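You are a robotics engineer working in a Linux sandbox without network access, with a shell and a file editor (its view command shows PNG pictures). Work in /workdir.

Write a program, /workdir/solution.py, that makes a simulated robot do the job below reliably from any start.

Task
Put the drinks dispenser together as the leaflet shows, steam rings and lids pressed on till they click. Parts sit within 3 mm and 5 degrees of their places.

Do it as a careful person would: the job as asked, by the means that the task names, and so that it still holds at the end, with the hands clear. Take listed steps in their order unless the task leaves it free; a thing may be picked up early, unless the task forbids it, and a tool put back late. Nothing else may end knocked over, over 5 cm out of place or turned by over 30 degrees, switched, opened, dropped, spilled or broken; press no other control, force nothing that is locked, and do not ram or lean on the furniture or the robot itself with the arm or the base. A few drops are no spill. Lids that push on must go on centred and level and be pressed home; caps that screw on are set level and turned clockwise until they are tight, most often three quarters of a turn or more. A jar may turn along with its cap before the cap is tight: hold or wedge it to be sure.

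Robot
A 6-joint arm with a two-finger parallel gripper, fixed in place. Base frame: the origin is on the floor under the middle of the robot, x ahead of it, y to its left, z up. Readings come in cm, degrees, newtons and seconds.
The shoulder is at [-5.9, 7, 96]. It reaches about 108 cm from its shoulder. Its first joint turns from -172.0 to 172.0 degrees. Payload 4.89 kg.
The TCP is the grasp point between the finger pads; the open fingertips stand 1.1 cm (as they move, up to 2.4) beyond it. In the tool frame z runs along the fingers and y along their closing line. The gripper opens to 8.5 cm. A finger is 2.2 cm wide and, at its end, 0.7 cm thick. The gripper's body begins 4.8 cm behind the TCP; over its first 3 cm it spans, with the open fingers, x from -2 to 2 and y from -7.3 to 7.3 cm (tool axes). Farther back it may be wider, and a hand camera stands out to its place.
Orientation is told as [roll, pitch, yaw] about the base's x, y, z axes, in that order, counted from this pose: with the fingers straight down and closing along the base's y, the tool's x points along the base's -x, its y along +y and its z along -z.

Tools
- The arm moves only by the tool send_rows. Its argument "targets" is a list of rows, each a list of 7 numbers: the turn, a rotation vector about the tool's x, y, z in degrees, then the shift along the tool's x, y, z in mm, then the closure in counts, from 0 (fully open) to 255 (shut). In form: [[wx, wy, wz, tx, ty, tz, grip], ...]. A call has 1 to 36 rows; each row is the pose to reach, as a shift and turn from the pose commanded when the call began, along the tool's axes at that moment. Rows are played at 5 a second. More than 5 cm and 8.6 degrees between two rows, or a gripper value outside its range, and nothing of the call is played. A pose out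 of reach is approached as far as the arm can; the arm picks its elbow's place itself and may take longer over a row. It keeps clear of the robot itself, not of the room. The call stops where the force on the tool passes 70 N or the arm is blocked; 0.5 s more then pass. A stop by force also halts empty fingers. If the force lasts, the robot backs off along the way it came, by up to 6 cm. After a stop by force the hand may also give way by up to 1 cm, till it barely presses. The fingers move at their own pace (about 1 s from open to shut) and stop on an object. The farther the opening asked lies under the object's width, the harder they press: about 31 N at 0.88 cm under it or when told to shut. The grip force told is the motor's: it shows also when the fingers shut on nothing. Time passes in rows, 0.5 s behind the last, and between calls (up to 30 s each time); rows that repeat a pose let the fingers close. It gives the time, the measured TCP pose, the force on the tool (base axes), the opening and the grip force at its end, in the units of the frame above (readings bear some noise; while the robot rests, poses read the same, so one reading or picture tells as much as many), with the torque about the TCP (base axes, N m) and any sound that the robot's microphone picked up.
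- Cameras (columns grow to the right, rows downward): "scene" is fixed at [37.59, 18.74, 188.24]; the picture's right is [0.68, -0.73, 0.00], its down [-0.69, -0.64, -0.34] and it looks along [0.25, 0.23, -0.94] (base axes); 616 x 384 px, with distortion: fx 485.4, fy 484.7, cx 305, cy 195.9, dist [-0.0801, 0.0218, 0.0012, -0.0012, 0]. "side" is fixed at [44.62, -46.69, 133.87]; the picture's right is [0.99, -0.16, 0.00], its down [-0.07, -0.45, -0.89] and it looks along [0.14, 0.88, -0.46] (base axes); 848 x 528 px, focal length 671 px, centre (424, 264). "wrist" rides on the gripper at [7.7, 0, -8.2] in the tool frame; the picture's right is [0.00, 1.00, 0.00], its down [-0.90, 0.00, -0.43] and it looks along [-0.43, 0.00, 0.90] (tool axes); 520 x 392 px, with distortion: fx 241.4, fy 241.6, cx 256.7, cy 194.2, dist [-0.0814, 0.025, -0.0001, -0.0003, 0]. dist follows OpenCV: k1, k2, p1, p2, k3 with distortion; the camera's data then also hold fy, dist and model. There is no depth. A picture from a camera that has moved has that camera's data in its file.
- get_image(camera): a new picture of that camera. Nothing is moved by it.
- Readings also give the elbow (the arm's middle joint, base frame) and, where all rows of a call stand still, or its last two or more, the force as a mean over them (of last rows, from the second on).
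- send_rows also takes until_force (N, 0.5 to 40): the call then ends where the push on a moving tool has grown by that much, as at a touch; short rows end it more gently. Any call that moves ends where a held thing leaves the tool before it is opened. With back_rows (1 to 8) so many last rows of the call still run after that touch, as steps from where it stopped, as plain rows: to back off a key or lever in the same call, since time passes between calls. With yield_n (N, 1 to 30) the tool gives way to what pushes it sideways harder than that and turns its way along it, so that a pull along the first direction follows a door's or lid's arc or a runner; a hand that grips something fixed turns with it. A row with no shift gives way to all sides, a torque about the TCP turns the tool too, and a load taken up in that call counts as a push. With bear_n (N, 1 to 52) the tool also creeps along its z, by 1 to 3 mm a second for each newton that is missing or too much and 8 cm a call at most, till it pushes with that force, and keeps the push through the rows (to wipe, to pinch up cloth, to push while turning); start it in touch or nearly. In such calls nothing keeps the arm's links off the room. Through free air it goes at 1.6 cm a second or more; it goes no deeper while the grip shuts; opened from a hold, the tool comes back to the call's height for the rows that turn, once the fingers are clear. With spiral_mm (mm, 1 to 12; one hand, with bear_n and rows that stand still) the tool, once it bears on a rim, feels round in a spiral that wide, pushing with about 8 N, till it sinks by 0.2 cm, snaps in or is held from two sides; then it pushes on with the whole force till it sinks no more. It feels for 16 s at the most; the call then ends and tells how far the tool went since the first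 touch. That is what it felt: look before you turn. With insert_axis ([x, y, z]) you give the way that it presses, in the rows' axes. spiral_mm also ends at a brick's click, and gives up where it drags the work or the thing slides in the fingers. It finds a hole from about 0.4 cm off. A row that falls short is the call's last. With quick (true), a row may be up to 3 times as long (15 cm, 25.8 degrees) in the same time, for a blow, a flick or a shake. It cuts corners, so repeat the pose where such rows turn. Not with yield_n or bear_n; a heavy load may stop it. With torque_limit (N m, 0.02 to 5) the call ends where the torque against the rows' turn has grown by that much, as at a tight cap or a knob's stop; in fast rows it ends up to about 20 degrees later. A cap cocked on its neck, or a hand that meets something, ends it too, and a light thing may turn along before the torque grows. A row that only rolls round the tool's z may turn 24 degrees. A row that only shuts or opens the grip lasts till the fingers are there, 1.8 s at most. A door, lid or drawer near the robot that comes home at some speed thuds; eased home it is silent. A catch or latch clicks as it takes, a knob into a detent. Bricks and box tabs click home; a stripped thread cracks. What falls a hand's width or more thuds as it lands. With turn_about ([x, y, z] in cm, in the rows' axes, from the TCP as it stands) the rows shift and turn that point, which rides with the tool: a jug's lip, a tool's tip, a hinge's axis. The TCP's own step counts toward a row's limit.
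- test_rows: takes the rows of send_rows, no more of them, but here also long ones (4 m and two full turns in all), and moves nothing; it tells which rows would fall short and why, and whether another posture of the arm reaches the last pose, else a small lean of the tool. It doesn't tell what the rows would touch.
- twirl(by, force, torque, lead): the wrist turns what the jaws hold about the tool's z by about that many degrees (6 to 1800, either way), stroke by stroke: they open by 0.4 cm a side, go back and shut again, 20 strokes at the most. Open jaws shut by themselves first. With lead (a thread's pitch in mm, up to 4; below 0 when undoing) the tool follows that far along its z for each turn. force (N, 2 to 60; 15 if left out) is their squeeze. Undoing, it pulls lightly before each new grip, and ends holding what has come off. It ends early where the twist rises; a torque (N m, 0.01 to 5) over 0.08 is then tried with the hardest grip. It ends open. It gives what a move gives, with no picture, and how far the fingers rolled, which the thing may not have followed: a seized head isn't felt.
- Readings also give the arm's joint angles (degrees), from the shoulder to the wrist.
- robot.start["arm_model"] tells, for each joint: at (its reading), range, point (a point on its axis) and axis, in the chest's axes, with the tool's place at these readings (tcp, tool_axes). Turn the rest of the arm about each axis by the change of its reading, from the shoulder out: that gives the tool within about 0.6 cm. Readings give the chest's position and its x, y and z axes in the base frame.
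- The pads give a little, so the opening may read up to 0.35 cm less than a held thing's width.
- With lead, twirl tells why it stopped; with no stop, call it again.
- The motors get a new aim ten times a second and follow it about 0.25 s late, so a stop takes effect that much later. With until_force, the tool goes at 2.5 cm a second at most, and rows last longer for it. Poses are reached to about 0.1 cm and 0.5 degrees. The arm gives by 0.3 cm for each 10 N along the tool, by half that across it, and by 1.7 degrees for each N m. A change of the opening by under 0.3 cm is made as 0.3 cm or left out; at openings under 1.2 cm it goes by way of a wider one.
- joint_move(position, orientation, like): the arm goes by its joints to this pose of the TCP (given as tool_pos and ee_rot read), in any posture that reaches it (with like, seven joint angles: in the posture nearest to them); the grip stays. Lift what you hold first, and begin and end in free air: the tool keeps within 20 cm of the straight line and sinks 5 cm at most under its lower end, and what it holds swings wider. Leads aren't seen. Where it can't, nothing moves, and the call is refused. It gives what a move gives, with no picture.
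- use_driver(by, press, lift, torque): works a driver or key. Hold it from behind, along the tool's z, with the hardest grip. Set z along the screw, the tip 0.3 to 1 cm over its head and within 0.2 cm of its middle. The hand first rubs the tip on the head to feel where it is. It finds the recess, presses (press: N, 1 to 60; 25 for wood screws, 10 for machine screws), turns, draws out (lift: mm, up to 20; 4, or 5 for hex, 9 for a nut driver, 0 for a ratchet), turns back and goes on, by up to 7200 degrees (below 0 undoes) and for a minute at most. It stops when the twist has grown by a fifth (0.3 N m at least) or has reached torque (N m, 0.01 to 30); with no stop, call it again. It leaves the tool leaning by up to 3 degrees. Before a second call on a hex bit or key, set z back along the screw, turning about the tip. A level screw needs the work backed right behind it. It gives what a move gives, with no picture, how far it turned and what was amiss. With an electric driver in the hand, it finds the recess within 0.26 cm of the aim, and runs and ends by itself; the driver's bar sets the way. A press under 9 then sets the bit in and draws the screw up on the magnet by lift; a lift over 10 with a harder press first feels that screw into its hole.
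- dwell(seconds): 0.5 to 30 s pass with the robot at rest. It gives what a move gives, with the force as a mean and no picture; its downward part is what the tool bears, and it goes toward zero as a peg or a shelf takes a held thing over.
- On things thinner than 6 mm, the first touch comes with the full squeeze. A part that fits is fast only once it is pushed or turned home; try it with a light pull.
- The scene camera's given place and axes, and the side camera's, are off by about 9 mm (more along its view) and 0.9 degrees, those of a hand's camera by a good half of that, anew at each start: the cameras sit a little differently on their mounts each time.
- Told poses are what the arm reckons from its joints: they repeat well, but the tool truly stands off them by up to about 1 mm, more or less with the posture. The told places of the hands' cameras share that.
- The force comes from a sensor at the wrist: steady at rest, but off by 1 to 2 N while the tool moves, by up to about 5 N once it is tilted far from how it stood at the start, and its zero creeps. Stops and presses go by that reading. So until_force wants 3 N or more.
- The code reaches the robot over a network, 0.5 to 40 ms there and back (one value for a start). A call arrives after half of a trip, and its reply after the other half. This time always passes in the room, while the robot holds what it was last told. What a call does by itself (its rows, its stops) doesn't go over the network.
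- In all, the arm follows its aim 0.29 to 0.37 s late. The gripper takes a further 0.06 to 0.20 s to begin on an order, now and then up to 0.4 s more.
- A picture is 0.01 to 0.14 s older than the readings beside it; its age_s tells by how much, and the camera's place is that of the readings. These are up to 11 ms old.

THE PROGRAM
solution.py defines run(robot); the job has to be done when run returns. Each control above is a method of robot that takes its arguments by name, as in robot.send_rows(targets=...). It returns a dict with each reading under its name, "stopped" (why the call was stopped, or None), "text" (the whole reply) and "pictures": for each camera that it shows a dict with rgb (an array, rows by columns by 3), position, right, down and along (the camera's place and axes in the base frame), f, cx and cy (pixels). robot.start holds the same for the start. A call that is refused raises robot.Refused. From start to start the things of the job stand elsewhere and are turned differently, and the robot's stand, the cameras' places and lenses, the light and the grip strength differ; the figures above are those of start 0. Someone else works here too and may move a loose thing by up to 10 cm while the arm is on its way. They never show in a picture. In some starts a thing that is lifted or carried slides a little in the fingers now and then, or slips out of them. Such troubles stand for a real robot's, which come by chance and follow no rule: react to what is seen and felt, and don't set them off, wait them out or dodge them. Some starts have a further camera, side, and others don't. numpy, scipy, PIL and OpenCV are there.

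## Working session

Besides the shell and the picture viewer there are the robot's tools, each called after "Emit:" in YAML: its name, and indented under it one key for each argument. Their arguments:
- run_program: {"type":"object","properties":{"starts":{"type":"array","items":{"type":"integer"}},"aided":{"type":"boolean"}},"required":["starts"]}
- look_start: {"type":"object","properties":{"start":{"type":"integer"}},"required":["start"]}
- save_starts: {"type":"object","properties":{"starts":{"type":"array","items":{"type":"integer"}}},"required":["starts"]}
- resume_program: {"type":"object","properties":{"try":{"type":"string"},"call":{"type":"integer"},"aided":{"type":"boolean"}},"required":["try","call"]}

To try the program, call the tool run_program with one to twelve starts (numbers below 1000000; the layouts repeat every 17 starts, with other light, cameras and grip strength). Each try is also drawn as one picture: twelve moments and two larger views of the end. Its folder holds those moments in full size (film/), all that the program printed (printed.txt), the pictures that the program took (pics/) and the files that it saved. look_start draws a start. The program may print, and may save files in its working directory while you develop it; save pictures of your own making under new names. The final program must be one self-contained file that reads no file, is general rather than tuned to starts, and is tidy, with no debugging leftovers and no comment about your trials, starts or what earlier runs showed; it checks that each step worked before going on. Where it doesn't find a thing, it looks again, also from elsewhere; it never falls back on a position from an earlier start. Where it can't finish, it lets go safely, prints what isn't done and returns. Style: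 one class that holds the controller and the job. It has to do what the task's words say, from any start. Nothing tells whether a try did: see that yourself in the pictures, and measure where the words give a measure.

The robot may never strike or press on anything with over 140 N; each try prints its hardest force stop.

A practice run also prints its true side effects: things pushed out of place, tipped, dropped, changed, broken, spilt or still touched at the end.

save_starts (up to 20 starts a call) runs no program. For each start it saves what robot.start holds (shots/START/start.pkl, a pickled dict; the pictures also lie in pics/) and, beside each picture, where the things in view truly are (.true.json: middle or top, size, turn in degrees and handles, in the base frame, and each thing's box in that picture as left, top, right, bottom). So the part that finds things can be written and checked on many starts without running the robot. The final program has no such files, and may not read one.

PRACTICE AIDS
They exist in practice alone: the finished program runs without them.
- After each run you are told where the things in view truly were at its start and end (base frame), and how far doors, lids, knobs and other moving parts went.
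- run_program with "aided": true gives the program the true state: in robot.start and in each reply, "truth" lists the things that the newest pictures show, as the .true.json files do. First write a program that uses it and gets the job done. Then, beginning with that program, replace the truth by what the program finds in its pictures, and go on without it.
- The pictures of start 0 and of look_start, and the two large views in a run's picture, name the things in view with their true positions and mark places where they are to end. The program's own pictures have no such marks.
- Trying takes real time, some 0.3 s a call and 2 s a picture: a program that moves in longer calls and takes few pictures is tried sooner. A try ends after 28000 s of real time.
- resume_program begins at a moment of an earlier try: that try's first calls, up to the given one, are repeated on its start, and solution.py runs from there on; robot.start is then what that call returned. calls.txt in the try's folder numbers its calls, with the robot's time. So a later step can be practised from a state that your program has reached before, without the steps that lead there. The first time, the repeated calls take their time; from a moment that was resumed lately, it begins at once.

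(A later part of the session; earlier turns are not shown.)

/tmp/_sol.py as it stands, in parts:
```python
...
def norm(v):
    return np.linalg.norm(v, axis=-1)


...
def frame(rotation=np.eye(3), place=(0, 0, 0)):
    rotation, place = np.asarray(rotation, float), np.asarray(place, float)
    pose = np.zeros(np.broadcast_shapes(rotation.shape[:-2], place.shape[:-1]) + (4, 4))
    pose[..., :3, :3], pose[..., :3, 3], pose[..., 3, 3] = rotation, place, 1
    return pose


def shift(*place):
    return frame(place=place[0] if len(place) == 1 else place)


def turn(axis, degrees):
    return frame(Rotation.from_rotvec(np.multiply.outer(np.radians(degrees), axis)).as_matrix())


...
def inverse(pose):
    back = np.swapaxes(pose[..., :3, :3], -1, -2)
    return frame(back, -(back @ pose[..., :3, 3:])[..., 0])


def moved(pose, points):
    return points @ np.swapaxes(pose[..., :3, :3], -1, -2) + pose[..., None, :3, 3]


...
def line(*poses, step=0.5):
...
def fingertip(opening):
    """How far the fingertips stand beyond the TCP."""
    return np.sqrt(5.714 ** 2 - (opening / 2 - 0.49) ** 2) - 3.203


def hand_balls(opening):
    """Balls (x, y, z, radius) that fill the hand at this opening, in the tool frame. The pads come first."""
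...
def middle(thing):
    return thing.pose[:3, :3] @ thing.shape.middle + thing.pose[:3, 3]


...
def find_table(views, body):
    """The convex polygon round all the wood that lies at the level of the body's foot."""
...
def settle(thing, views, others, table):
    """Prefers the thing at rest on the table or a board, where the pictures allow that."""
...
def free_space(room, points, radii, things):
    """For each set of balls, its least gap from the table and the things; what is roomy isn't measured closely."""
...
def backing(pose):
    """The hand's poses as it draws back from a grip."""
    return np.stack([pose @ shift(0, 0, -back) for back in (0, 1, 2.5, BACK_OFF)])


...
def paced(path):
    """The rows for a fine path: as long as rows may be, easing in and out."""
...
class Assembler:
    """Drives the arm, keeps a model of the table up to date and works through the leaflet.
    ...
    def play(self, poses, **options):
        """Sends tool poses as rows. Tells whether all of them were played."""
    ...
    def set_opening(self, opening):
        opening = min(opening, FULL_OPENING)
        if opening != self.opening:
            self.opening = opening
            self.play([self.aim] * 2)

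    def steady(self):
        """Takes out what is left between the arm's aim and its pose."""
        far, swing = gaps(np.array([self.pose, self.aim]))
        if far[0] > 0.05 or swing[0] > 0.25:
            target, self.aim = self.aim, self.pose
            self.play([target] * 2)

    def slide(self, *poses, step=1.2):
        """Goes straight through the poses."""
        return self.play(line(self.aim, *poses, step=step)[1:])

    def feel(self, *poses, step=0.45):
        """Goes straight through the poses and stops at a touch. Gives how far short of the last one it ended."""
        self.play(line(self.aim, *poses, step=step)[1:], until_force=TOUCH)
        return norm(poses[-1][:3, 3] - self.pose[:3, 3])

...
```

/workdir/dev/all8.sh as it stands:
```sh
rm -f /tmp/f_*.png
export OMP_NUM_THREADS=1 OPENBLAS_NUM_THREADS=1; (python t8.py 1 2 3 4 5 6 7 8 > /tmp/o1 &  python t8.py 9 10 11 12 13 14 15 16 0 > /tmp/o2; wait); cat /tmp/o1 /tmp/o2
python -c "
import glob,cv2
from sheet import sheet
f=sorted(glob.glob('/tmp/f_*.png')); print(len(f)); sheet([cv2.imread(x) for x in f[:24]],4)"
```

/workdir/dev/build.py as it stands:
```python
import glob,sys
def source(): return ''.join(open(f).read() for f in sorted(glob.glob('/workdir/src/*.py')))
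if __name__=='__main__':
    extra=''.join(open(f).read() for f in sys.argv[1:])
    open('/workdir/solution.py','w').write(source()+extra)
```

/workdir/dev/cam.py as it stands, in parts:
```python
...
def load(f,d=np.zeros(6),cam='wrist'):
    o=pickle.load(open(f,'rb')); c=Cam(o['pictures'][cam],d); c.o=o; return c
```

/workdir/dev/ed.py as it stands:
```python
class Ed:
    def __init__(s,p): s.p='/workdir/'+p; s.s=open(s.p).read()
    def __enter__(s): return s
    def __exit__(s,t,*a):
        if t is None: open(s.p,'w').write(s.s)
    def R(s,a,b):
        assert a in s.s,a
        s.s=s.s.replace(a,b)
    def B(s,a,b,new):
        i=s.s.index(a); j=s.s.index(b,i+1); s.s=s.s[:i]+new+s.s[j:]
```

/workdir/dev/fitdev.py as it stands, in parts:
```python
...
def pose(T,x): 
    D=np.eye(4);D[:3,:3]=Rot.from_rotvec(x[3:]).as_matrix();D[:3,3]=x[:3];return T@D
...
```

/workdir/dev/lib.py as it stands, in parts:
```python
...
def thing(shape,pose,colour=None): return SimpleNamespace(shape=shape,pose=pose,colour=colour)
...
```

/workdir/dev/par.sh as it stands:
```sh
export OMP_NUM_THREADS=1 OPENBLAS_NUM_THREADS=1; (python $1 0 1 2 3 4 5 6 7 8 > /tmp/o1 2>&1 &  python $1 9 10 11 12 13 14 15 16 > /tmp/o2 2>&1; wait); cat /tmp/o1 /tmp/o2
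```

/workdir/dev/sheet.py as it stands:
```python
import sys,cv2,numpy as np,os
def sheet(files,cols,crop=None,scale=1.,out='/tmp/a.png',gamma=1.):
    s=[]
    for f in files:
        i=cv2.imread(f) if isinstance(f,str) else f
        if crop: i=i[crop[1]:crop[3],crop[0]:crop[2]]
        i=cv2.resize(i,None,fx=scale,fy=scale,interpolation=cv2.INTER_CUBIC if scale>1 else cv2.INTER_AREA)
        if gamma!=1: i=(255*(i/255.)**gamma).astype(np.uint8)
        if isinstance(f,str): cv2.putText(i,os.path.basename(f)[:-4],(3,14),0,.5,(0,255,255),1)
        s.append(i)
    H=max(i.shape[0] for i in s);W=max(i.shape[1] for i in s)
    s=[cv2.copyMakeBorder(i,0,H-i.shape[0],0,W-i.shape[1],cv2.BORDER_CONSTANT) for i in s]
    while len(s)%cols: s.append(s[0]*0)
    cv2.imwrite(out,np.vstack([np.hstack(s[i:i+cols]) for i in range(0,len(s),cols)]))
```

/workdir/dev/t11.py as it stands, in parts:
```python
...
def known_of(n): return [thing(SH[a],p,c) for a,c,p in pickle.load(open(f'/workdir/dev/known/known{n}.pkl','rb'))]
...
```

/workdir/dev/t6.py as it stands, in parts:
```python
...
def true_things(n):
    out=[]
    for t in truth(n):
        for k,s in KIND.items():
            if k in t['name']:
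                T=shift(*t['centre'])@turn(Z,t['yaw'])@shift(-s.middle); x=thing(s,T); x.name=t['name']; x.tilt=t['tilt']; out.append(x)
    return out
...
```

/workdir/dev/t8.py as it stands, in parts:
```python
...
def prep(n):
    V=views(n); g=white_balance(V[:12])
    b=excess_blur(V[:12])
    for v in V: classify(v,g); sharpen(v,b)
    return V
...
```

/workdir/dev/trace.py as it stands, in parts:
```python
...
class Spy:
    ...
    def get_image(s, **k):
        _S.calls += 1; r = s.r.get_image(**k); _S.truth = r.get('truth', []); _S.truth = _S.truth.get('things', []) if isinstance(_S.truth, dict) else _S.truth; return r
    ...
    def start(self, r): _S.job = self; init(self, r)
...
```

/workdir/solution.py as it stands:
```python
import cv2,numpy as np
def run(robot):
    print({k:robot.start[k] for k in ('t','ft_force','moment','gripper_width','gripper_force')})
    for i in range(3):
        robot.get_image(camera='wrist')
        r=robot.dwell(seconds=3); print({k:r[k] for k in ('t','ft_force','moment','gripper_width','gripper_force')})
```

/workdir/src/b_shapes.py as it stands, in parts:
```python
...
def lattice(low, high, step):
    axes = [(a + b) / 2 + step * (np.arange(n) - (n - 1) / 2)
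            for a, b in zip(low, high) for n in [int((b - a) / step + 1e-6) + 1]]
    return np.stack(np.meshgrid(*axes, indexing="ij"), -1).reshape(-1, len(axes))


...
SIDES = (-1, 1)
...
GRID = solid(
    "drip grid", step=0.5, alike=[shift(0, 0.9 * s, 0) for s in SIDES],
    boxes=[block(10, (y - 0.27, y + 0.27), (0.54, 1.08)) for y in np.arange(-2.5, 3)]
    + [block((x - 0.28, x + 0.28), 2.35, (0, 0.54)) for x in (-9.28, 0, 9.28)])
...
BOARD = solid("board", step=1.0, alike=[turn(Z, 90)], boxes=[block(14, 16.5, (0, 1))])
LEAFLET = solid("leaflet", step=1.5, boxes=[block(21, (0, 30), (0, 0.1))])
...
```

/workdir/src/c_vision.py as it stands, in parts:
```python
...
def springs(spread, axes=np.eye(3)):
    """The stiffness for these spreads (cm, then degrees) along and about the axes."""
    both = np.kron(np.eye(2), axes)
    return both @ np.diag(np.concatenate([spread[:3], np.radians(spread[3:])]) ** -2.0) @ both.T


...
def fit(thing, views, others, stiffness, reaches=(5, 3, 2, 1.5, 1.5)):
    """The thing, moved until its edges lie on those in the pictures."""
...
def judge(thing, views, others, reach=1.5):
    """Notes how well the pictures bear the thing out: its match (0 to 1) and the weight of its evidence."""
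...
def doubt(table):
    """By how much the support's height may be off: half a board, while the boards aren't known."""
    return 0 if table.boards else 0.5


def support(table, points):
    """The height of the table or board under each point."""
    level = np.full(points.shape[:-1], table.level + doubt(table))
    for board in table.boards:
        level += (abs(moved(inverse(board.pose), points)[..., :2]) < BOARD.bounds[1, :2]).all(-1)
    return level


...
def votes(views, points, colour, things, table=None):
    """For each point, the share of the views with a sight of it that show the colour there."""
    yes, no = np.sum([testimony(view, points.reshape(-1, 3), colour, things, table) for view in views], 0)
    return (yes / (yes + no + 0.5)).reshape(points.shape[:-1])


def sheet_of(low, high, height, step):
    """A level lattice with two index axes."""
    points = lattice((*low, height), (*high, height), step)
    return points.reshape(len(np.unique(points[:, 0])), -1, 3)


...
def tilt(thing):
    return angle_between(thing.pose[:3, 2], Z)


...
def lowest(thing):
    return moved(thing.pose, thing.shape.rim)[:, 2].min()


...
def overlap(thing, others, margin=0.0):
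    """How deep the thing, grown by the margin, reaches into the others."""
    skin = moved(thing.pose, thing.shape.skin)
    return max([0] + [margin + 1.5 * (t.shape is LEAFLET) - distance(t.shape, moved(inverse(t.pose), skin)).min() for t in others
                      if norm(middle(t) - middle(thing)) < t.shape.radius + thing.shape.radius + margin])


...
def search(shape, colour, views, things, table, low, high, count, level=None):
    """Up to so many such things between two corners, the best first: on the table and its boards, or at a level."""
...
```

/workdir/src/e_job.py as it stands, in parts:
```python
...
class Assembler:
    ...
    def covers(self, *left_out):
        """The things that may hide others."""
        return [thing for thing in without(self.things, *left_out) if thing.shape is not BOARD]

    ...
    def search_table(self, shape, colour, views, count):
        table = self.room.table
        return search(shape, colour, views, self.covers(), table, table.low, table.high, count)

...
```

View /tmp/a.png

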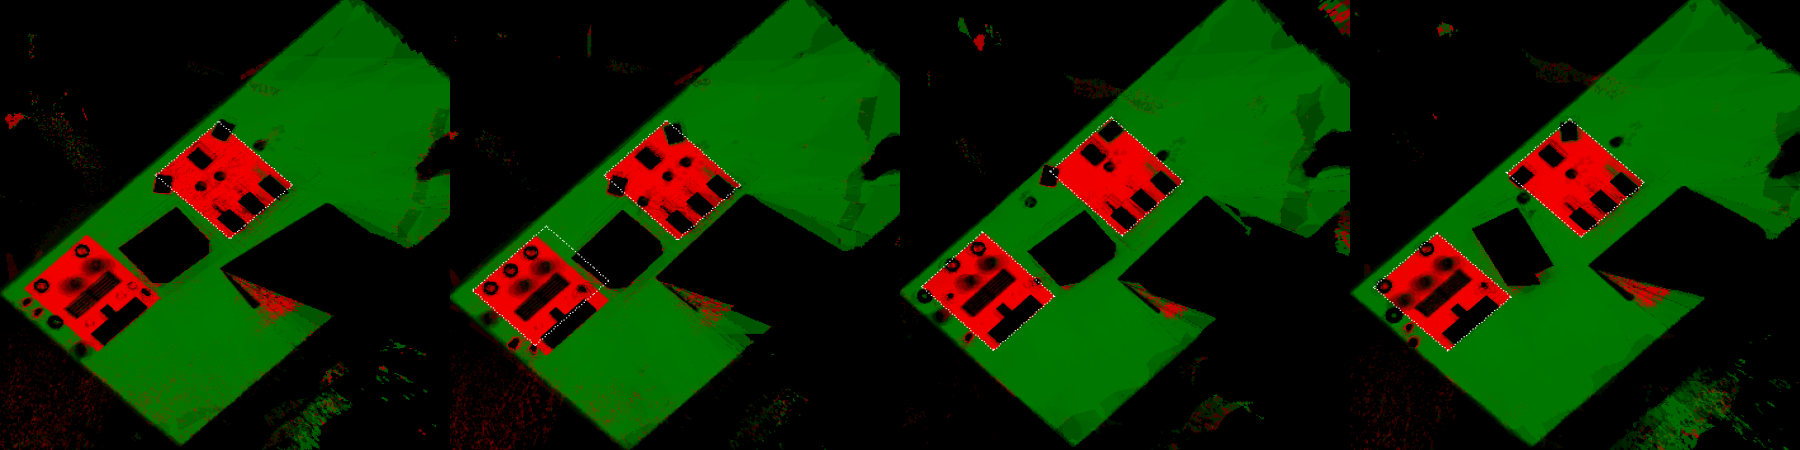

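```bash
cd /workdir/dev; python - <<'E'
from t11 import *
for n in range(0,17,3):
    K=known_of(n); L=[k for k in K if k.shape is LEAFLET][0]; print(n,round(lowest(L)-K[0].pose[2,3],2),round(tilt(L),1),end=' | ')
E
python - <<'E'
from ed import Ed
with Ed('src/c_vision.py') as e:
    e.B('def doubt(table):','def support(','')
    e.R('table.level + doubt(table))','table.level)')
    e.R('''        for yaws, span, gap, rise in ((np.arange(0, 360, 15), play, 1.5 * step, doubt(table)),
                                      (np.arange(-10, 11, 2), 4 * step, step, 0)):
            turned = turn(Z, yaws) @ tip
            moves = np.concatenate([lattice((-span, -span, z), (span, span, z), gap) for z in {-rise, rise}])
''','''        for yaws, span, gap in ((np.arange(0, 360, 15), play, 1.5 * step), (np.arange(-10, 11, 2), 4 * step, step)):
            turned = turn(Z, yaws) @ tip
            moves = lattice((-span, -span, 0), (span, span, 0), gap)
''')
    e.R('''    drop -= np.sign(drop) * doubt(table)
''','')
    e.R('''def best_views(''','''def find_boards(views, things, table):
    """The two rectangles of darker wood on the table."""
    grid, around = sheet_of(table.low, table.high, table.level + 1, 0.5), sheet_of((-23, -23), (23, 23), 0, 0.5)
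    darker = np.float32(votes(views, grid, "board", things) - votes(views, grid, "table", things))
    turns, boards = turn(Z, np.arange(0, 180, 2)), []
    masks = [(abs(moved(inverse(turned), around)[..., :2]) < BOARD.bounds[1, :2]).all(-1) for turned in turns]
    sums = np.array([cv2.filter2D(darker, -1, np.float32(mask / mask.sum()), borderType=cv2.BORDER_CONSTANT) for mask in masks])
    while len(boards) < 2 and sums.max() > 0.25:
        yaw, *cell = np.unravel_index(sums.argmax(), sums.shape)
        place = grid[tuple(cell)]
        board = SimpleNamespace(shape=BOARD, colour="board", pose=shift(place - Z) @ turns[yaw])
        boards.append(fit(board, views, things, springs((0.3, 0.3, 0.005, 0.03, 0.03, 1)), (4, 3, 2, 1.5)))
        sums[:, norm(grid - place) < 27] = 0
    return boards


def best_views(''')
    e.R("(shape is BOARD or overlap(thing, things) < 0.5)","overlap(thing, things) < 0.5")
with Ed('src/b_shapes.py') as e:
    e.R('step=1.0, alike=[turn(Z, 90)], boxes','step=1.0, boxes')
with Ed('dev/t8.py') as e:
    e.R("(BOARD,'board',2),(GRID","(GRID")
    e.R("(LEAFLET,'paper',1),","(LEAFLET,'paper',1),(BOARD,'board',2),")
    e.R("res=search(shape,col,V,[k for k in known if k.shape is not BOARD],R,R.low,R.high,cnt);","res=search(shape,col,V,[k for k in known if k.shape is not BOARD],R,R.low,R.high,cnt) if shape is not BOARD else [judge(b,V,known) for b in find_boards(V,known,R)]; [setattr(b,'views',V[:2]) for b in res if shape is BOARD];")
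E
```

```text
0 0.52 60.0 | 3 0.52 59.9 | 6 0.56 60.0 | 9 0.58 59.8 | 12 0.51 59.9 | 15 0.49 60.0 | 
```

```bash
cd /workdir/dev; python - <<'E'
from ed import Ed
with Ed('dev/t8.py') as e:
    e.R("R,R.low,R.high,cnt) if","R,R.low,R.high,cnt,R.level+.5 if shape is LEAFLET else None) if")
E
bash all8.sh
```

```text
1 20s  lea:64 boa:57,58 can:65 can:63 can:65 lid:62 lid:64 lid:67 rin:72,72,69 noz:62,53t76,52 pan:64 gri:73 fun:77,77,77 sti:73,69,69
2 21s  lea:88 boa:72,66 can:68 can:67 can:68 lid:71 lid:65 lid:71 rin:76,77,78t16 noz:78,72,53 pan:66 gri:71 fun:81,79,78 sti:78,76,78
3 13s  lea:87 boa:67,56 can:73 can:74 can:70 lid:71t13 lid:63 lid:77 rin:81,77,75 noz:69,68,62 pan:71 gri:72 fun:77,77,74t18 sti:75,75,71
4 17s  lea:70 boa:68,71 can:66 can:68 can:70 lid:72t13 lid:67 lid:75 rin:79,76,74 noz:76,60t76,47t76 pan:72 gri:66 fun:83,82,81 sti:79,79,65t103
5 18s  lea:84 boa:55,55 can:66 can:59 can:63 lid:53 lid:62 lid:61 rin:67,67,68 noz:69,57,52t76 pan:64 gri:63 fun:79,75,73 sti:70,71,68
6 19s  lea:89 boa:58,52 can:64 can:52 can:62 lid:60 lid:60 lid:62 rin:68,68,67 noz:67,62t180,60 pan:56 gri:66 fun:75,75,73 sti:66,64,63
7 19s  lea:90 boa:71,68 can:70 can:74 can:72 lid:77 lid:74 lid:78 rin:81,80,76 noz:73,72,61t56 pan:74 gri:74 fun:83,81,80 sti:81,78,77
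8 19s  lea:91 boa:53,58 can:63 can:57 can:65 lid:61t16 lid:64 lid:67 rin:69,68,67 noz:61,60,57 pan:60 gri:59! fun:74,74,55t72 sti:69,67,63
9 16s  lea:90 boa:65,62 can:62 can:67 can:63 lid:66t16 lid:63 lid:71 rin:75,75,70 noz:63,57,56t76 pan:60 gri:66 fun:78,75,71 sti:73,68,67t16
10 22s  lea:85 boa:66,65 can:66 can:61 can:70 lid:70 lid:67 lid:72 rin:78,78,77t22 noz:79,72,67 pan:72 gri:75 fun:82,81,81 sti:80,81,79
11 19s  lea:90 boa:60,57 can:65 can:63 can:67 lid:67 lid:61 lid:69 rin:70,63,63 noz:60,54,52 pan:73 gri:62 fun:71,72,71 sti:78,75,64
12 14s  lea:81 boa:50,55 can:63 can:59 can:63 lid:61 lid:62 lid:61 rin:64,63,62 noz:53,50,43t76 pan:64 gri:58 fun:73,73,68 sti:71,71,66
13 13s  lea:91 boa:57,63 can:69 can:61 can:68 lid:71 lid:65 lid:68t14 rin:80,78,78t18 noz:79,76,75 pan:70 gri:68 fun:78,79,75 sti:79,77,74
14 16s  lea:81 boa:59,57 can:61 can:60 can:65 lid:62 lid:63 lid:63t10 rin:66,66,65t17 noz:74,62,56 pan:70 gri:65 fun:74,73,71 sti:73,65,64
15 12s  lea:89 boa:71,69 can:69 can:66 can:72 lid:70 lid:70 lid:75 rin:80,78,78 noz:75,71,67 pan:71 gri:66 fun:83,82,80 sti:78,79,76
16 20s  lea:76 boa:62,67 can:69 can:65 can:69 lid:73t13 lid:60 lid:77 rin:74,73,80 noz:80,74,43t76 pan:74 gri:74 fun:82,80,79 sti:77,77,74
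0 15s  lea:91 boa:66,63 can:70 can:67 can:69 lid:71 lid:71 lid:72 rin:81,78,74 noz:75,70,58 pan:68 gri:72 fun:80,80,73t24 sti:77,72,68t90
2
```

View /tmp/a.png

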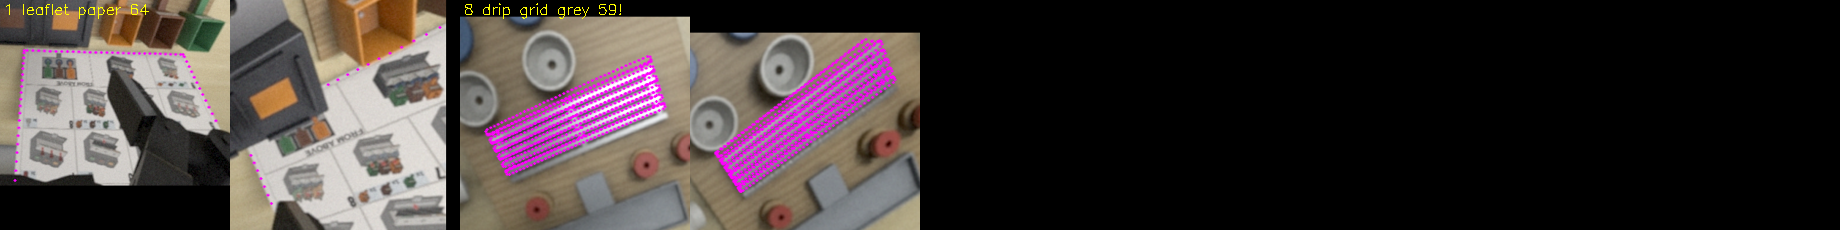

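```bash
cd /workdir/dev; cat > t18.py <<'E'
from t11 import *
n=8; V=prep(n); K=known_of(n); R=find_table(V,K[0]); R.boards=[k for k in K if k.shape is BOARD]
g=[k for k in K if k.shape is GRID][0]; T=[x for x in true_things(n) if x.shape is GRID][0]; oth=[k for k in K if k is not g and k.shape not in (BOARD,FUNNEL,STIRRER)]
print(pp(inverse(T.pose)@g.pose))
vs=best_views(V,middle(g),oth,6)
for dy in (-2,-1,0,1,2):
    t=fit(put(g,T.pose@shift(0,dy,0)),vs,oth,springs((1,1,.6,8,8,20)),(4,3,3,2,2,1.5)); t=settle(t,vs,oth,R); print(dy,pp(inverse(T.pose)@t.pose),round(t.match,3),round(t.evidence,1),t.flat)
E
python t18.py
```

```text
[   0.     -1.02   -0.      0.     -0.   -179.65]
-2 [ 0.   -2.02 -0.   -0.    0.    0.34] 0.527 25.2 True
-1 [ 0.   -1.02 -0.    0.    0.    0.35] 0.593 31.3 True
0 [-0.   -0.02 -0.    0.    0.    0.35] 0.651 36.6 True
1 [-0.01  0.97 -0.    0.    0.    0.36] 0.609 33.0 True
2 [-0.01  1.97 -0.    0.    0.    0.36] 0.54 26.6 True
```

```bash
cd /workdir/dev; python - <<'E'
from ed import Ed
with Ed('src/b_shapes.py') as e:
    e.R('alike=[shift(0, 0.9 * s, 0) for s in SIDES]','alike=[shift(0, y, 0) for y in (-2, -1, 1, 2)]')
with Ed('src/e_job.py') as e:
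    e.R('''    def search_table(self, shape, colour, views, count):
        table = self.room.table
        return search(shape, colour, views, self.covers(), table, table.low, table.high, count)
''','''    def search_table(self, shape, colour, views, count, level=None):
        table = self.room.table
        return search(shape, colour, views, self.covers(), table, table.low, table.high, count, level)

    def map_table(self, body, views):
        """Notes the body, the table, and the leaflet on its stand."""
        room = self.room
        room.body, room.fixed, room.table = body, [body], find_table(views, body)
        room.fixed += self.search_table(LEAFLET, "paper", views, 1, room.table.level + 0.5)
''')
    e.R('''        room.body, room.fixed, room.table = body, [body], find_table(views, body)
        room.fixed += self.search_table(LEAFLET, "paper", views, 1)
        close''','''        self.map_table(body, views)
        close''')
    e.R('''        room.fixed, room.table = [body], find_table(views, body)
        room.fixed += self.search_table(LEAFLET, "paper", views, 1)
        room.table.boards = self.search_table(BOARD, "board", views, 2)
''','''        self.map_table(body, views)
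        room.table.boards = find_boards(views, self.covers(), room.table)
''')
    e.R("        if seen.match < SURE + 0.08:\n            seen = max(seen, recognise","        if seen.match < SURE + 0.08 or part.shape is GRID:\n            seen = max(seen, recognise")
E
OMP_NUM_THREADS=1 python t8.py 8; bash par.sh p1.py
```

```text
8 21s  lea:91 boa:53,58 can:63 can:57 can:65 lid:61t16 lid:64 lid:67 rin:69,68,67 noz:61,60,57 pan:60 gri:65 fun:74,74,55t72 sti:69,67,63
0 18s work5 gri:[funn0P78;]21(l20>l20)P82;11(l62>l62)push1 sti:[lid1P75;]9(l33>l60)
1 18s work5 gri:FAILpush1 noz:13(l14s78>l14)P82;5
2 18s work6 pan:[nozz0P62;]3 gri:[funn0P74;]23(l20>l20)P79;14(l62>l62)push2 can:7(l15>l15)P70;1
3 15s workinf BODY[ 0.  0. 10.]l0 gri:21(l20>l20)P64;12(l62>l62)push1
4 38s workinf[nozz5P90;] BODY[ 2.2   2.04 10.  ]l0 gri:[funn0P82;]22(l20>l20)P73;12(l62>l62)push1 noz:20(l45s80>l14)P85;5 noz:13(l14>l14)P85;5 sti:14(l13>l15)P76;5
5 22s workinf BODY[ 0.  0. 10.]l0 gri:[funn0P76;]40(l20>l20)P61;[cani0P68;][cani0P72;][cani0NOROUTEP72;][cani0NOROUTEP72;]LOOPpush1 noz:6(l16s79>l60)
6 26s workinf[stir0P76;] BODY[  2.64  -1.42 -10.  ]l0 pan:[cani0P75;]2 gri:[funn0P68;]42(l20>l20)P66;[lid0P77;]13(l62>l62)push1 noz:20(l60>l44)P68;5
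7 18s work5 gri:FAILpush1 noz:15(l23>l1)P67;5
8 14s work5 gri:[funn0P68;]20(l20>l20)P74;11(l62>l62)push1 fun:4
9 23s workinf BODY[ 0.  0. 10.]l0 gri:[funn0P75;]21(l20>l20)P70;[stir0P76;]11(l62>l62)push1 noz:15(l14>l14)P75;5
10 16s work5 gri:[funn0P78;]41(l20>l20)P82;[stir0P85;]12(l62>l62)push1
11 17s work5 pan:[stir0P85;]2 gri:[funn0P71;]21(l20>l20)P72;11(l62>l62)push1
12 15s work5 gri:40(l20>l20)P72;[stir0P77;]11(l62>l62)push1 noz:5
13 11s work5 gri:FAILpush1
14 16s work5 gri:[funn0P76;]40(l20>l20)P76;[funn0P69;]11(l62>l62)push1
15 18s workinf[lid1P76;] BODY[  5.22  16.15 -20.  ]l10 pan:11(l10>l10)P67;3 gri:[funn0P81;]42(l20>l20)P67;[cani1P84;]12(l62>l62)NOROUTEpush2 can:6
16 21s work5 gri:[funn0P75;]40(l20>l20)P77;[stir0P77;]11(l62>l62)push1 noz:17(l29s79>l29)P80;5
```

```bash
cd /workdir; ls runs | tail -8; grep -n -i -A14 "step 1 " runs/014_start14/log.txt | cut -c1-220 | head -50; sed -n 1,3p runs/014_start14/calls.txt | cut -c1-300
```

```text
011_start8
011_start9
012_start14
013_start16
013_start7
014_start14
014_start16
015_start14
48: 214.9 c131 == step 1 drip grid real297
49- 223.4 c136  refit ring 2 m0.00 flat [ 0.  0. -0.] true[-0.08 -0.03  0.08] #15
50- 223.4 c136  refit ring 2 m0.55 tilt3 [-0.24  0.03  0.24]  #17
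51- 223.4 c136  refit nozzle 2 m0.57 flat [-0.04  0.06 -0.  ] true[ 0.03 -0.15  0.08] 
52- 223.4 c136  refit nozzle 2 m0.57 flat [ 0.04 -0.02 -0.  ] true[ 0.11 -0.04  0.08] 
53- 223.4 c136  refit nozzle 2 m0.54 flat [ 0.   -0.02 -0.  ] true[ 0.01 -0.05  0.08] #19
54- 223.4 c136  refit funnel 2 m0.72 flat [ 0.03 -0.01  0.  ] true[-0.01 -0.1   0.08] 
55- 223.4 c136  refit funnel 2 m0.70 flat [ 0.    0.11 -0.  ] true[ 0.06 -0.03  0.08] 
56- 223.4 c136  refit funnel 2 m0.68 flat [ 0.    0.06 -0.  ] true[0.07 0.   0.08] 
57- 223.4 c136  refit grid 2 m0.78 flat [-0.04  0.08 -0.  ] true[ 0.09 -0.01  0.04] 
58- 223.4 c136 grasp grid grey final=False cost16.5 w5.6 lean0 phi0 st64
59- 233.2 c143  refit grid 1 m0.69 flat [-0.04  0.01 -0.  ] true[ 0.12 -0.03  0.04] #20
60- 243.6 c150  width 5.59
61- 253.6 c157  body True [ 0.06 -0.13  0.02 -0.19] m0.62
62- 253.6 c157  hold grid m0.58 w5.59 [-0.09  0.01 -0.03] [-0.08 -0.49 -0.09] true[ 0.1  -0.1   0.16] #21
--
65: 261.5 c161 == step 1 drip grid real359
66- 268.7 c166  refit canister 2 m0.61 flat [0.08 0.04 0.  ] true[0.01 0.01 0.08] 
67- 268.7 c166  refit stirrer 2 m0.69 flat [-0.02  0.08 -0.  ] true[0.01 0.02 0.08] 
68- 268.7 c166  refit grid 2 m0.66 flat [ 0.1  -0.06 -0.  ] true[ 0.09 -0.02  0.03] 
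69- 268.7 c166 grasp grid grey final=True cost8.1 w5.6 lean52 phi52 st61
70- 279.5 c173  refit grid 1 m0.75 flat [-0.09  0.03  0.  ] true[ 0.18 -0.05  0.03] #22
71- 289.2 c180  width 5.59
72- 298.8 c187  body True [-0.04 -0.02 -0.01 -0.22] m0.41
73- 298.8 c187  hold grid m0.35 w5.59 [-0.8  -0.1   0.63] [ 0.14 -5.94 -0.63] true[ 0.16 -0.34 -0.94] #23
74- 298.8 c187  seat [-0.06 -0.09  1.04]
75- 298.8 c188    > {'until_force': 5} joints allow a turn about the tool's z of: [130.0, -210.0] | stopped in row 8: the force on the tool changed by as much as was asked; the commanded pose now lies on the row's line, 
76- 301.0 c188  feel short 6.78 [ 5.07  4.46 -0.51]
77- 301.0 c188  lead_in False tool-way [ 0.25 -6.75  1.6 ]
78- 301.0 c189    > {} joints allow a turn about the tool's z of: [130.0, -210.0] | stopped in row 6: the held thing left the tool; the commanded pose is now the measured one [ 1.  -1.7 -0.6]
79- 302.6 c189 !! the part slipped out
80: 302.6 c189 == step 1 drip grid real411
81- 313.6 c194  refit lid 2 m0.24 tilt11 [-0.19  0.12  0.01]  #25
82- 313.6 c194  refit stirrer 2 m0.64 flat [ 0.14 -0.96  0.  ] true[-0.03  0.08  0.08] 
83- 313.6 c194  refit grid 2 m0.16 tilt7 [-0.01 -0.09 -0.19]  #27
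84- 313.6 c194 grasp grid grey final=False cost17.6 w5.6 lean0 phi0 st44
85- 320.9 c198    > {} joints allow a turn about the tool's z of: [110.0, -230.0] | stops so far: 1, the hardest at 70 N | stopped in row 2: the force on the tool passed its limit at 70 N (the readings are from after the
86- 323.9 c201  refit grid 1 m0.63 flat [-0.09  0.02  0.  ] true[0.12 0.01 0.04] #28
87- 324.8 c203    > {'until_force': 5} joints allow a turn about the tool's z of: [110.0, -230.0] | stops so far: 1, the hardest at 70 N | stopped in row 3: the force on the tool changed by as much as was asked; the comm
88- 325.8 c203  feel short 7.06 [ 0.14  0.05 -7.06]
89- 327.7 c204 !! no hold on the part
90: 327.7 c204 == step 1 drip grid real445
91- 335.1 c209  refit lid 2 m0.17 tilt11 [ 0.14  0.11 -0.31]  #30
92- 335.1 c209  refit stirrer 2 m0.67 flat [-0.02  0.06 -0.  ] true[-0.    0.02  0.08] 
93- 335.1 c209  refit grid 2 m0.67 flat [0.08 0.04 0.  ] true[ 0.04 -0.03  0.04] 
94- 335.1 c209 grasp grid grey final=False cost17.6 w5.6 lean0 phi0 st44
95- 344.6 c215    > {} joints allow a turn about the tool's z of: [290.0, -50.0] | stops so far: 2, the hardest at 83 N | stopped in row 2: the force on the tool passed its limit at 83 N (the readings are from after the 
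96- 345.4 c216  refit grid 1 m0.72 flat [-0.17  0.02  0.  ] true[ 0.2  -0.05  0.04] #31
97- 346.6 c218    > {'until_force': 5} joints allow a turn about the tool's z of: [290.0, -50.0] | stops so far: 2, the hardest at 83 N | stopped in row 2: the force on the tool changed by as much as was asked; the comma
98- 347.6 c218  feel short 6.95 [ 0.19 -0.09 -6.95]
1 4.1 s send_rows
2 4.1 s get_image
3 6.3 s send_rows
```

```bash
cd /workdir; grep -n -i -A34 "step 1 " runs/014_start16/log.txt | cut -c1-200 | head -60; ls runs/014_start16
```

```text
28: 158.2 c89 == step 1 drip grid real223
29- 167.8 c94  refit ring 2 m0.57 flat [-0.18 -0.32 -0.  ] true[-0.06  0.2  -0.02] 
30- 167.8 c94  refit ring 2 m0.59 tilt3 [ 0.01 -0.09 -0.08]  
31- 167.8 c94  refit nozzle 2 m0.71 flat [-0.04 -0.   -0.  ] true[-0.12  0.01 -0.02] 
32- 167.8 c94  refit funnel 2 m0.69 flat [-0.03  0.04  0.  ] true[-0.2   0.07 -0.02] 
33- 167.8 c94  refit funnel 2 m0.64 flat [-0.04  0.01  0.  ] true[-0.11  0.05 -0.02] 
34- 167.8 c94  refit funnel 2 m0.72 flat [-0.14 -0.16  0.  ] true[-0.11  0.13 -0.02] 
35- 167.8 c94  refit grid 2 m0.73 flat [-0.1   0.09 -0.  ] true[-0.05 -0.02 -0.06] 
36- 167.8 c94 grasp grid grey final=False cost16.7 w5.6 lean0 phi0 st68
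37- 176.9 c101  refit grid 1 m0.72 flat [ 0.05  0.04 -0.  ] true[-0.09 -0.06 -0.06] #9
38- 187.7 c108  width 5.6
39- 197.9 c115  body True [-0.04 -0.04 -0.01 -0.2 ] m0.63
40- 197.9 c115  hold grid m0.67 w5.6 [-0.03 -0.08 -0.09] [ 0.25 -0.02  0.  ] true[-0.14 -0.09  0.03] #10
41- 202.6 c117  feel short 0.18 [ 0.02 -0.06 -0.16]
42: 206.0 c119 == step 1 drip grid real282
43- 212.3 c124  refit lid 2 m0.68 flat [-0.02 -0.03 -0.  ]  
44- 212.3 c124  refit grid 2 m0.66 flat [-0.04  0.03 -0.  ] true[-0.09  0.01 -0.09] 
45- 212.3 c124 grasp grid grey final=True cost8.2 w5.6 lean52 phi52 st58
46- 222.7 c131  refit grid 1 m0.75 flat [0.05 0.06 0.  ] true[-0.13 -0.05 -0.09] #11
47- 232.6 c138  width 5.6
48- 242.7 c145  body True [-0.1  -0.01 -0.02 -0.38] m0.49
49- 242.7 c145  hold grid m0.67 w5.6 [-0.03  0.   -0.02] [-0.3  -0.34  0.34] true[-0.16 -0.15  0.03] #12
50- 242.7 c145  seat [-0.   -0.16  0.55]
51- 253.7 c151  lead_in True tool-way [-0.02 -0.    0.02]
52- 286.5 c168  body True [0.1  0.01 0.02 0.59] m0.61
53- 286.5 c168  refit grid 1 m0.81 tilt0 [ 0.03 -0.06 -0.03] true[-0.   -0.03 -0.13] #13
54- 286.5 c168  home? True [ -0.09  -0.04  -0.06   0.41   0.23 179.  ]
55- 286.5 c168 == step 2 nozzle real382
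56- 299.5 c173  refit nozzle 2 m0.40 tilt84 [ 0.06 -0.09 -0.05] true[-0.15  0.02  0.02] #15
57- 311.6 c181  refit nozzle 6 m0.34 flat [ 0.06 -0.12 -0.  ] true[-0.14  0.04 -0.03] #17
58- 311.6 c181 !! part not found
59- 311.6 c181 == step 2 nozzle real409
60- 319.0 c185  refit funnel 2 m0.60 flat [-0.1  -0.14  0.  ] true[-0.11  0.21 -0.02] 
61- 319.0 c185  refit nozzle 2 m0.57 flat [-0.1  -0.15  0.  ] true[-0.02  0.15 -0.02] 
62- 319.0 c185 grasp nozzle red final=True cost1.0 w2.8 lean15 phi15 st75
63- 328.0 c192  refit nozzle 1 m0.54 flat [-0.    0.03 -0.  ] true[-0.02  0.12 -0.02] #18
64- 338.6 c199  width 2.73
65- 350.4 c206  body True [ 0.06 -0.05  0.02 -0.22] m0.63
66- 350.4 c206  hold nozzle m0.32 w2.73 [ 0.01 -0.01 -0.08] [-0.13  4.22  0.04] true[ 0.05  0.06 -0.1 ] #19
67- 350.4 c206  seat [0. 0. 0.]
68- 356.8 c212    > {'until_force': 5} joints allow a turn about the tool's z of: [140.0, -200.0] | stopped in row 9: the force on the tool changed by as much as was asked; the commanded pose now lies
69- 359.1 c212  feel short 1.43 [ 0.11 -0.04 -1.42]
70- 359.1 c213    > {'bear_n': 8} mean force: [-1.79, 1.36, 5.09] | joints allow a turn about the tool's z of: [140.0, -200.0] | the tool went since the first touch: [-0.1, -0.12, -0.05] | stopped in 
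71- 369.4 c214  lead_in True tool-way [-0.05 -0.14 -0.1 ]
72- 377.0 c221  body True [-0.03  0.03 -0.02  0.04] m0.69
73- 377.0 c221  refit nozzle 1 m0.44 tilt0 [-0.14 -0.01 -0.02] true[ 0.02  0.02 -0.05] #20
74- 377.0 c221  home? True [-0.08 -0.13  0.    0.37  0.18 89.96]
calls.txt
dbg
film
film.png
log.txt
pics
printed.txt
solution.py
state0.pkl
state1.pkl
state2.pkl
views.pkl
```

```bash
cd /workdir; sed -n 176,188p runs/014_start14/calls.txt | tr '\n' ';'; cat > dev/x1.py <<'E'

np.set_printoptions(precision=2, suppress=True, linewidth=200)
def run(robot):
    robot.start['arm_model'] = dict(point=[np.array([6, 0, 0.])])
    j = Assembler(robot); j.opening = 5.6 - .9
    def rep(tag):
        r = robot.dwell(seconds=1); t = robot.get_image(camera='wrist')['truth']; t = t.get('things', []) if isinstance(t, dict) else t
        g = [x for x in t if 'grid' in x['name']]
        print(tag, r['ft_force'], r['moment'], r['gripper_force'], r['gripper_width'], (moved(inverse(j.pose), np.array([g[0]['centre']]))[0], np.array(g[0]['centre']) - j.pose[:3, 3]) if g else None)
    rep('closed')
    j.slide(shift(1 * Z) @ j.aim, step=0.3); rep('1cm')
    j.slide(shift(3 * Z) @ j.aim, step=0.8); rep('4cm')
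    robot.dwell(seconds=8); rep('later')
    j.play(paced(line(j.aim, shift(10 * Z) @ j.aim))); rep('up')
    j.play(paced(line(j.aim, shift(-10 * Z) @ j.aim))); rep('down')
    j.set_opening(3); rep('shut')
    robot.dwell(seconds=8); rep('later')
E
python dev/build.py dev/x1.py
```

```text
176 284.7 s send_rows;177 285.7 s send_rows;178 286.6 s send_rows;179 287.6 s send_rows;180 289.2 s send_rows;181 290.9 s send_rows;182 295.1 s send_rows;183 295.9 s send_rows;184 296.9 s send_rows;185 297.8 s send_rows;186 298.8 s send_rows;187 298.8 s get_image;188 301.0 s send_rows;
```

Emit:
resume_program:
  try: "014_start14"
  call: 180
  aided: true

```text
start 14: the program ran to its end; ended at 325 s after 23 calls; force stops 0; side effects: machine grid is still touched; picture: runs/016_start14/film.png
truly, at the start (base frame, cm): drinks dispenser body middle [57.6, 50.3, 81.9], turned -51.0 degrees; drip pan middle [81.9, 30.3, 75.7], turned -45.0 degrees; drip grid middle [73.7, 23.5, 75.5], turned -45.0 degrees; red nozzle middle [69.4, 38.7, 76.6], turned -120.0 degrees; mixing funnel middle [62.5, 25.0, 76.7], turned -45.0 degrees; orange canister middle [44.5, 65.1, 78.3], turned -45.0 degrees; powder stirrer middle [24.0, 80.0, 76.8], turned 141.0 degrees; red nozzle middle [89.8, 16.8, 75.6], turned -122.0 degrees; mixing funnel middle [68.9, 18.7, 76.7], turned -45.0 degrees; cocoa canister middle [38.2, 71.4, 78.3], turned -45.0 degrees; powder stirrer middle [28.2, 62.4, 77.8], turned -137.0 degrees; red nozzle middle [74.9, 11.1, 76.6], turned 48.0 degrees; mixing funnel middle [81.6, 8.6, 75.7], turned -107.0 degrees; tea canister middle [31.8, 77.8, 78.3], turned -45.0 degrees; powder stirrer middle [40.8, 36.8, 76.8], turned 64.0 degrees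; steam ring middle [57.7, 20.2, 75.7], turned -45.0 degrees
truly, at the end (base frame, cm): drinks dispenser body middle [57.6, 50.3, 81.9], turned -51.0 degrees; drip pan middle [52.1, 45.7, 75.9], turned -51.0 degrees; drip grid middle [53.2, 46.3, 88.2], turned -51.0 degrees; red nozzle middle [69.4, 38.7, 76.6], turned -120.0 degrees; mixing funnel middle [62.5, 25.0, 76.7], turned -45.0 degrees; orange canister middle [44.5, 65.1, 78.3], turned -45.0 degrees; powder stirrer middle [24.0, 80.0, 76.8], turned 141.0 degrees; red nozzle middle [89.8, 16.8, 75.6], turned -122.0 degrees; mixing funnel middle [69.4, 14.8, 76.7], turned -44.0 degrees; cocoa canister middle [38.2, 71.4, 78.3], turned -45.0 degrees; powder stirrer middle [28.2, 62.4, 77.8], turned -137.0 degrees; red nozzle middle [74.9, 11.1, 76.6], turned 48.0 degrees; mixing funnel middle [81.6, 8.6, 75.7], turned -107.0 degrees; tea canister middle [31.8, 77.8, 78.3], turned -45.0 degrees; powder stirrer middle [40.8, 36.8, 76.8], turned 64.0 degrees; steam ring middle [57.7, 20.2, 75.7], turned -45.0 degrees
closed [1.6, -1.5, -0.5] [0.25, 0.2, -0.06] 34.2 5.59 (array([4.66, 0.11, 8.93]), array([-6.19,  7.74, -1.81]))
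1cm [1.5, -1.2, -1.9] [0.13, 0.14, -0.01] 34.1 5.59 (array([4.32, 0.12, 9.17]), array([-6.15,  7.73, -2.28]))
4cm [1.2, -1.7, -1.6] [0.17, 0.11, -0.06] 33.8 5.59 (array([3.01, 0.07, 9.91]), array([-6.05,  7.52, -3.76]))
later [1.0, -1.7, -1.4] [0.21, 0.12, -0.08] 34.0 5.59 (array([3.01, 0.07, 9.91]), array([-6.05,  7.52, -3.76]))
up [1.6, -1.5, -2.0] [0.15, 0.16, -0.03] 33.4 5.59 (array([ 0.3 ,  0.19, 10.63]), array([-5.25,  6.73, -6.34]))
down [1.2, -1.6, -0.9] [0.22, 0.21, -0.01] 33.5 5.59 (array([2.96, 0.13, 9.9 ]), array([-6.  ,  7.53, -3.75]))
shut [1.4, -1.3, -0.8] [0.19, 0.19, -0.01] 33.8 5.59 (array([2.96, 0.13, 9.89]), array([-5.99,  7.52, -3.76]))
later [1.4, -1.4, -1.2] [0.22, 0.22, 0.01] 33.7 5.59 (array([2.96, 0.13, 9.89]), array([-5.99,  7.52, -3.76]))
```

```bash
cd /workdir/dev; cat > p8.py <<'E'
from t11 import *
body=thing(BODY,np.eye(4)); pan=thing(PAN,shift(0,BAY_Y,FLOOR_Z))
R=SimpleNamespace(table=SimpleNamespace(level=0))
def grip(x,low,lean,width=5.6):
    aside, a = 0.55 * np.clip(lean / 35, -1, 1), np.radians(lean)
    height = low + 0.45 * max(np.cos(a), 0) + (1.1 - abs(aside)) * abs(np.sin(a))
    return shift(x,0,0) @ shift(height * Z) @ turn(Y, lean) @ frame(FINGERS_DOWN) @ shift(aside, 0, 0.45 - fingertip(width))
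for off in (-3,-3.5,-4,-4.4):
  way=shift(0,BAY_Y,FLOOR_Z)@frame(place=[(0,-9.5,2.6),(0,off,2.0),(0,off,1.4)])
  for sgn in (1,-1):
    for lean in (45,50,55,60,65):
        row=[]
        for x in (2,3,4,5,6,7):
            g=grip(sgn*x,.2,sgn*lean); held=line(*way)@g; free=backing(held[-1])
            c=min(free_space(R,moved(P,hand_balls(o)[:,:3]),hand_balls(o)[:,3],[body]).min() for P,o in ((held,5.6),(free,6.3)))
            row.append(f'{c:5.2f}')
        print(off,sgn*lean,*row)
E
python p8.py
```

```text
-3 45 -2.45 -2.45 -2.45 -2.34 -1.34 -1.17
-3 50 -2.57 -2.57 -2.57 -1.71 -1.00 -0.64
-3 55 -2.45 -1.99 -1.99 -1.15 -0.47 -0.16
-3 60 -1.82 -1.28 -1.19 -0.46  0.22  0.50
-3 65 -1.20 -0.52 -0.31  0.34  0.62  0.74
-3 -45 -2.45 -2.45 -2.45 -2.34 -1.34 -1.17
-3 -50 -2.57 -2.57 -2.57 -1.71 -1.00 -0.64
-3 -55 -2.45 -1.99 -1.99 -1.15 -0.47 -0.16
-3 -60 -1.82 -1.28 -1.19 -0.46  0.22  0.50
-3 -65 -1.20 -0.56 -0.55 -0.51 -0.51 -0.51
-3.5 45 -2.45 -2.45 -2.45 -2.34 -1.34 -1.15
-3.5 50 -2.53 -2.53 -2.53 -1.71 -0.99 -0.60
-3.5 55 -2.33 -1.96 -1.96 -1.15 -0.47 -0.13
-3.5 60 -1.74 -1.25 -1.17 -0.44  0.23  0.52
-3.5 65 -1.14 -0.49 -0.29  0.36  0.85  1.21
-3.5 -45 -2.45 -2.45 -2.45 -2.34 -1.34 -1.15
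-3.5 -50 -2.53 -2.53 -2.53 -1.71 -0.99 -0.60
-3.5 -55 -2.33 -1.96 -1.96 -1.15 -0.47 -0.13
-3.5 -60 -1.74 -1.25 -1.17 -0.44  0.23  0.52
-3.5 -65 -1.14 -0.56 -0.55 -0.51 -0.51 -0.51
-4 45 -2.45 -2.45 -2.45 -2.34 -1.35 -1.11
-4 50 -2.49 -2.49 -2.49 -1.71 -0.99 -0.57
-4 55 -2.10 -1.93 -1.93 -1.14 -0.46 -0.09
-4 60 -1.55 -1.21 -1.13 -0.43  0.23  0.56
-4 65 -0.99 -0.45 -0.25  0.38  0.89  1.24
-4 -45 -2.45 -2.45 -2.45 -2.34 -1.35 -1.11
-4 -50 -2.49 -2.49 -2.49 -1.71 -0.99 -0.57
-4 -55 -2.10 -1.93 -1.93 -1.14 -0.46 -0.09
-4 -60 -1.55 -1.21 -1.13 -0.43  0.23  0.56
-4 -65 -0.99 -0.51 -0.51 -0.51 -0.51 -0.51
-4.4 45 -2.45 -2.45 -2.45 -2.34 -1.34 -1.06
-4.4 50 -2.50 -2.50 -2.50 -1.71 -0.98 -0.52
-4.4 55 -2.10 -1.89 -1.89 -1.14 -0.46 -0.05
-4.4 60 -1.40 -1.17 -1.10 -0.41  0.23  0.60
-4.4 65 -0.81 -0.41 -0.22  0.41  0.93  1.27
-4.4 -45 -2.45 -2.45 -2.45 -2.34 -1.34 -1.06
-4.4 -50 -2.50 -2.50 -2.50 -1.71 -0.98 -0.52
-4.4 -55 -2.10 -1.89 -1.89 -1.14 -0.46 -0.05
-4.4 -60 -1.40 -1.17 -1.10 -0.41  0.23  0.60
-4.4 -65 -0.81 -0.51 -0.51 -0.51 -0.51 -0.51
```

```bash
cd /workdir; cat > dev/x1.py <<'E'

np.set_printoptions(precision=2, suppress=True, linewidth=200)
def run(robot):
    robot.start['arm_model'] = dict(point=[np.array([6, 0, 0.])])
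    j = Assembler(robot); j.opening = 6.7
    def grid():
        t = robot.get_image(camera='wrist')['truth']; t = t.get('things', []) if isinstance(t, dict) else t
        g = [x for x in t if 'grid' in x['name']][0]
        return np.array(g['centre']), [v for k, v in g.items() if 'turn' in k][0]
    c, yaw = grid(); G = shift(c) @ turn(Z, yaw) @ shift(0, 0, -.54)
    if G[:3, 0] @ (j.pose[:3, 3] - c) < 0: G = G @ turn(Z, 180)
    print(c, yaw, moved(inverse(shift(57.6, 50.3, 74) @ turn(Z, -51)), G[None, :3, 3]))
    def grip(x, low, lean, width=5.6):
        aside, a = 0.55 * np.clip(lean / 35, -1, 1), np.radians(lean)
        height = low + 0.45 * max(np.cos(a), 0) + (1.1 - abs(aside)) * abs(np.sin(a))
        return shift(x,0,0) @ shift(height * Z) @ turn(Y, lean) @ frame(FINGERS_DOWN) @ shift(aside, 0, 0.45 - fingertip(width))
    def test(G, x, low, lean, to=0):
        T = G @ grip(x, low, lean); up = shift(4 * Z)
        j.slide(up @ j.aim); j.play(paced(line(j.aim, up @ T)) + [up @ T] * 2); j.steady(); s = j.feel(T); j.steady(); j.set_opening(4.7)
        f0 = np.array(robot.dwell(seconds=.5)['ft_force']); a = moved(inverse(j.pose), grid()[0][None])[0]
        j.slide(shift(3 * Z) @ j.aim, step=.8); j.play([shift(4 * Z) @ j.aim, shift(4 * Z) @ j.aim, j.aim, j.aim]); j.steady()
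        r = robot.dwell(seconds=.5); b = moved(inverse(j.pose), grid()[0][None])[0]
        print((x, low, lean), f'short{s:.2f} w{j.width}', a, b - a, f0, np.array(r['ft_force']))
        T = shift(to * G[:3, 0] - (.5 * Z if to else 0)) @ T
        j.slide(shift(3 * Z) @ T); j.feel(T, step=.3); j.set_opening(6.7)
        c, yaw = grid(); return shift(c) @ frame(G[:3, :3]) @ shift(0, 0, -.54)
    for p in [(8.6, .2, 52), (7.3, .2, 56), (6, .2, 60), (6, .08, 60), (4, .2, 0)]: G = test(G, *p)
    G = test(G, 4, .2, 0, to=4.5); print(G[:3, 3])
    for p in [(8.6, -.55, 52), (6, -.55, 60)]: G = test(G, *p)
E
python dev/build.py dev/x1.py; python - <<'E'
import json; print(json.load(open('/workdir/start0/pics/000_scene.true.json'))[:3] if 0 else open(__import__('glob').glob('/workdir/shots/14/pics/*scene.true.json')[0]).read()[:600])
E
```

```text
{"time_s": 0.0, "things": [{"name": "drinks dispenser body", "centre": [57.6, 50.3, 81.9], "size": [24.0, 16.6, 15.8], "yaw": -51.0, "tilt": 0, "foot_top_z": [74.0, 89.8], "box": [219, 113, 314, 203]}, {"name": "drip pan", "centre": [81.9, 30.3, 75.7], "size": [20.0, 10.0, 1.4], "yaw": -45.0, "tilt": 0, "foot_top_z": [75.0, 76.4], "box": [300, 77, 349, 123]}, {"name": "drip grid", "centre": [73.7, 23.5, 75.5], "size": [20.0, 5.6, 1.1], "yaw": -45.0, "tilt": 0, "foot_top_z": [75.0, 76.1], "box": [323, 102, 373, 149]}, {"name": "red nozzle", "centre": [69.4, 38.7, 76.6], "size": [2.8, 2.8, 3.2],
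```

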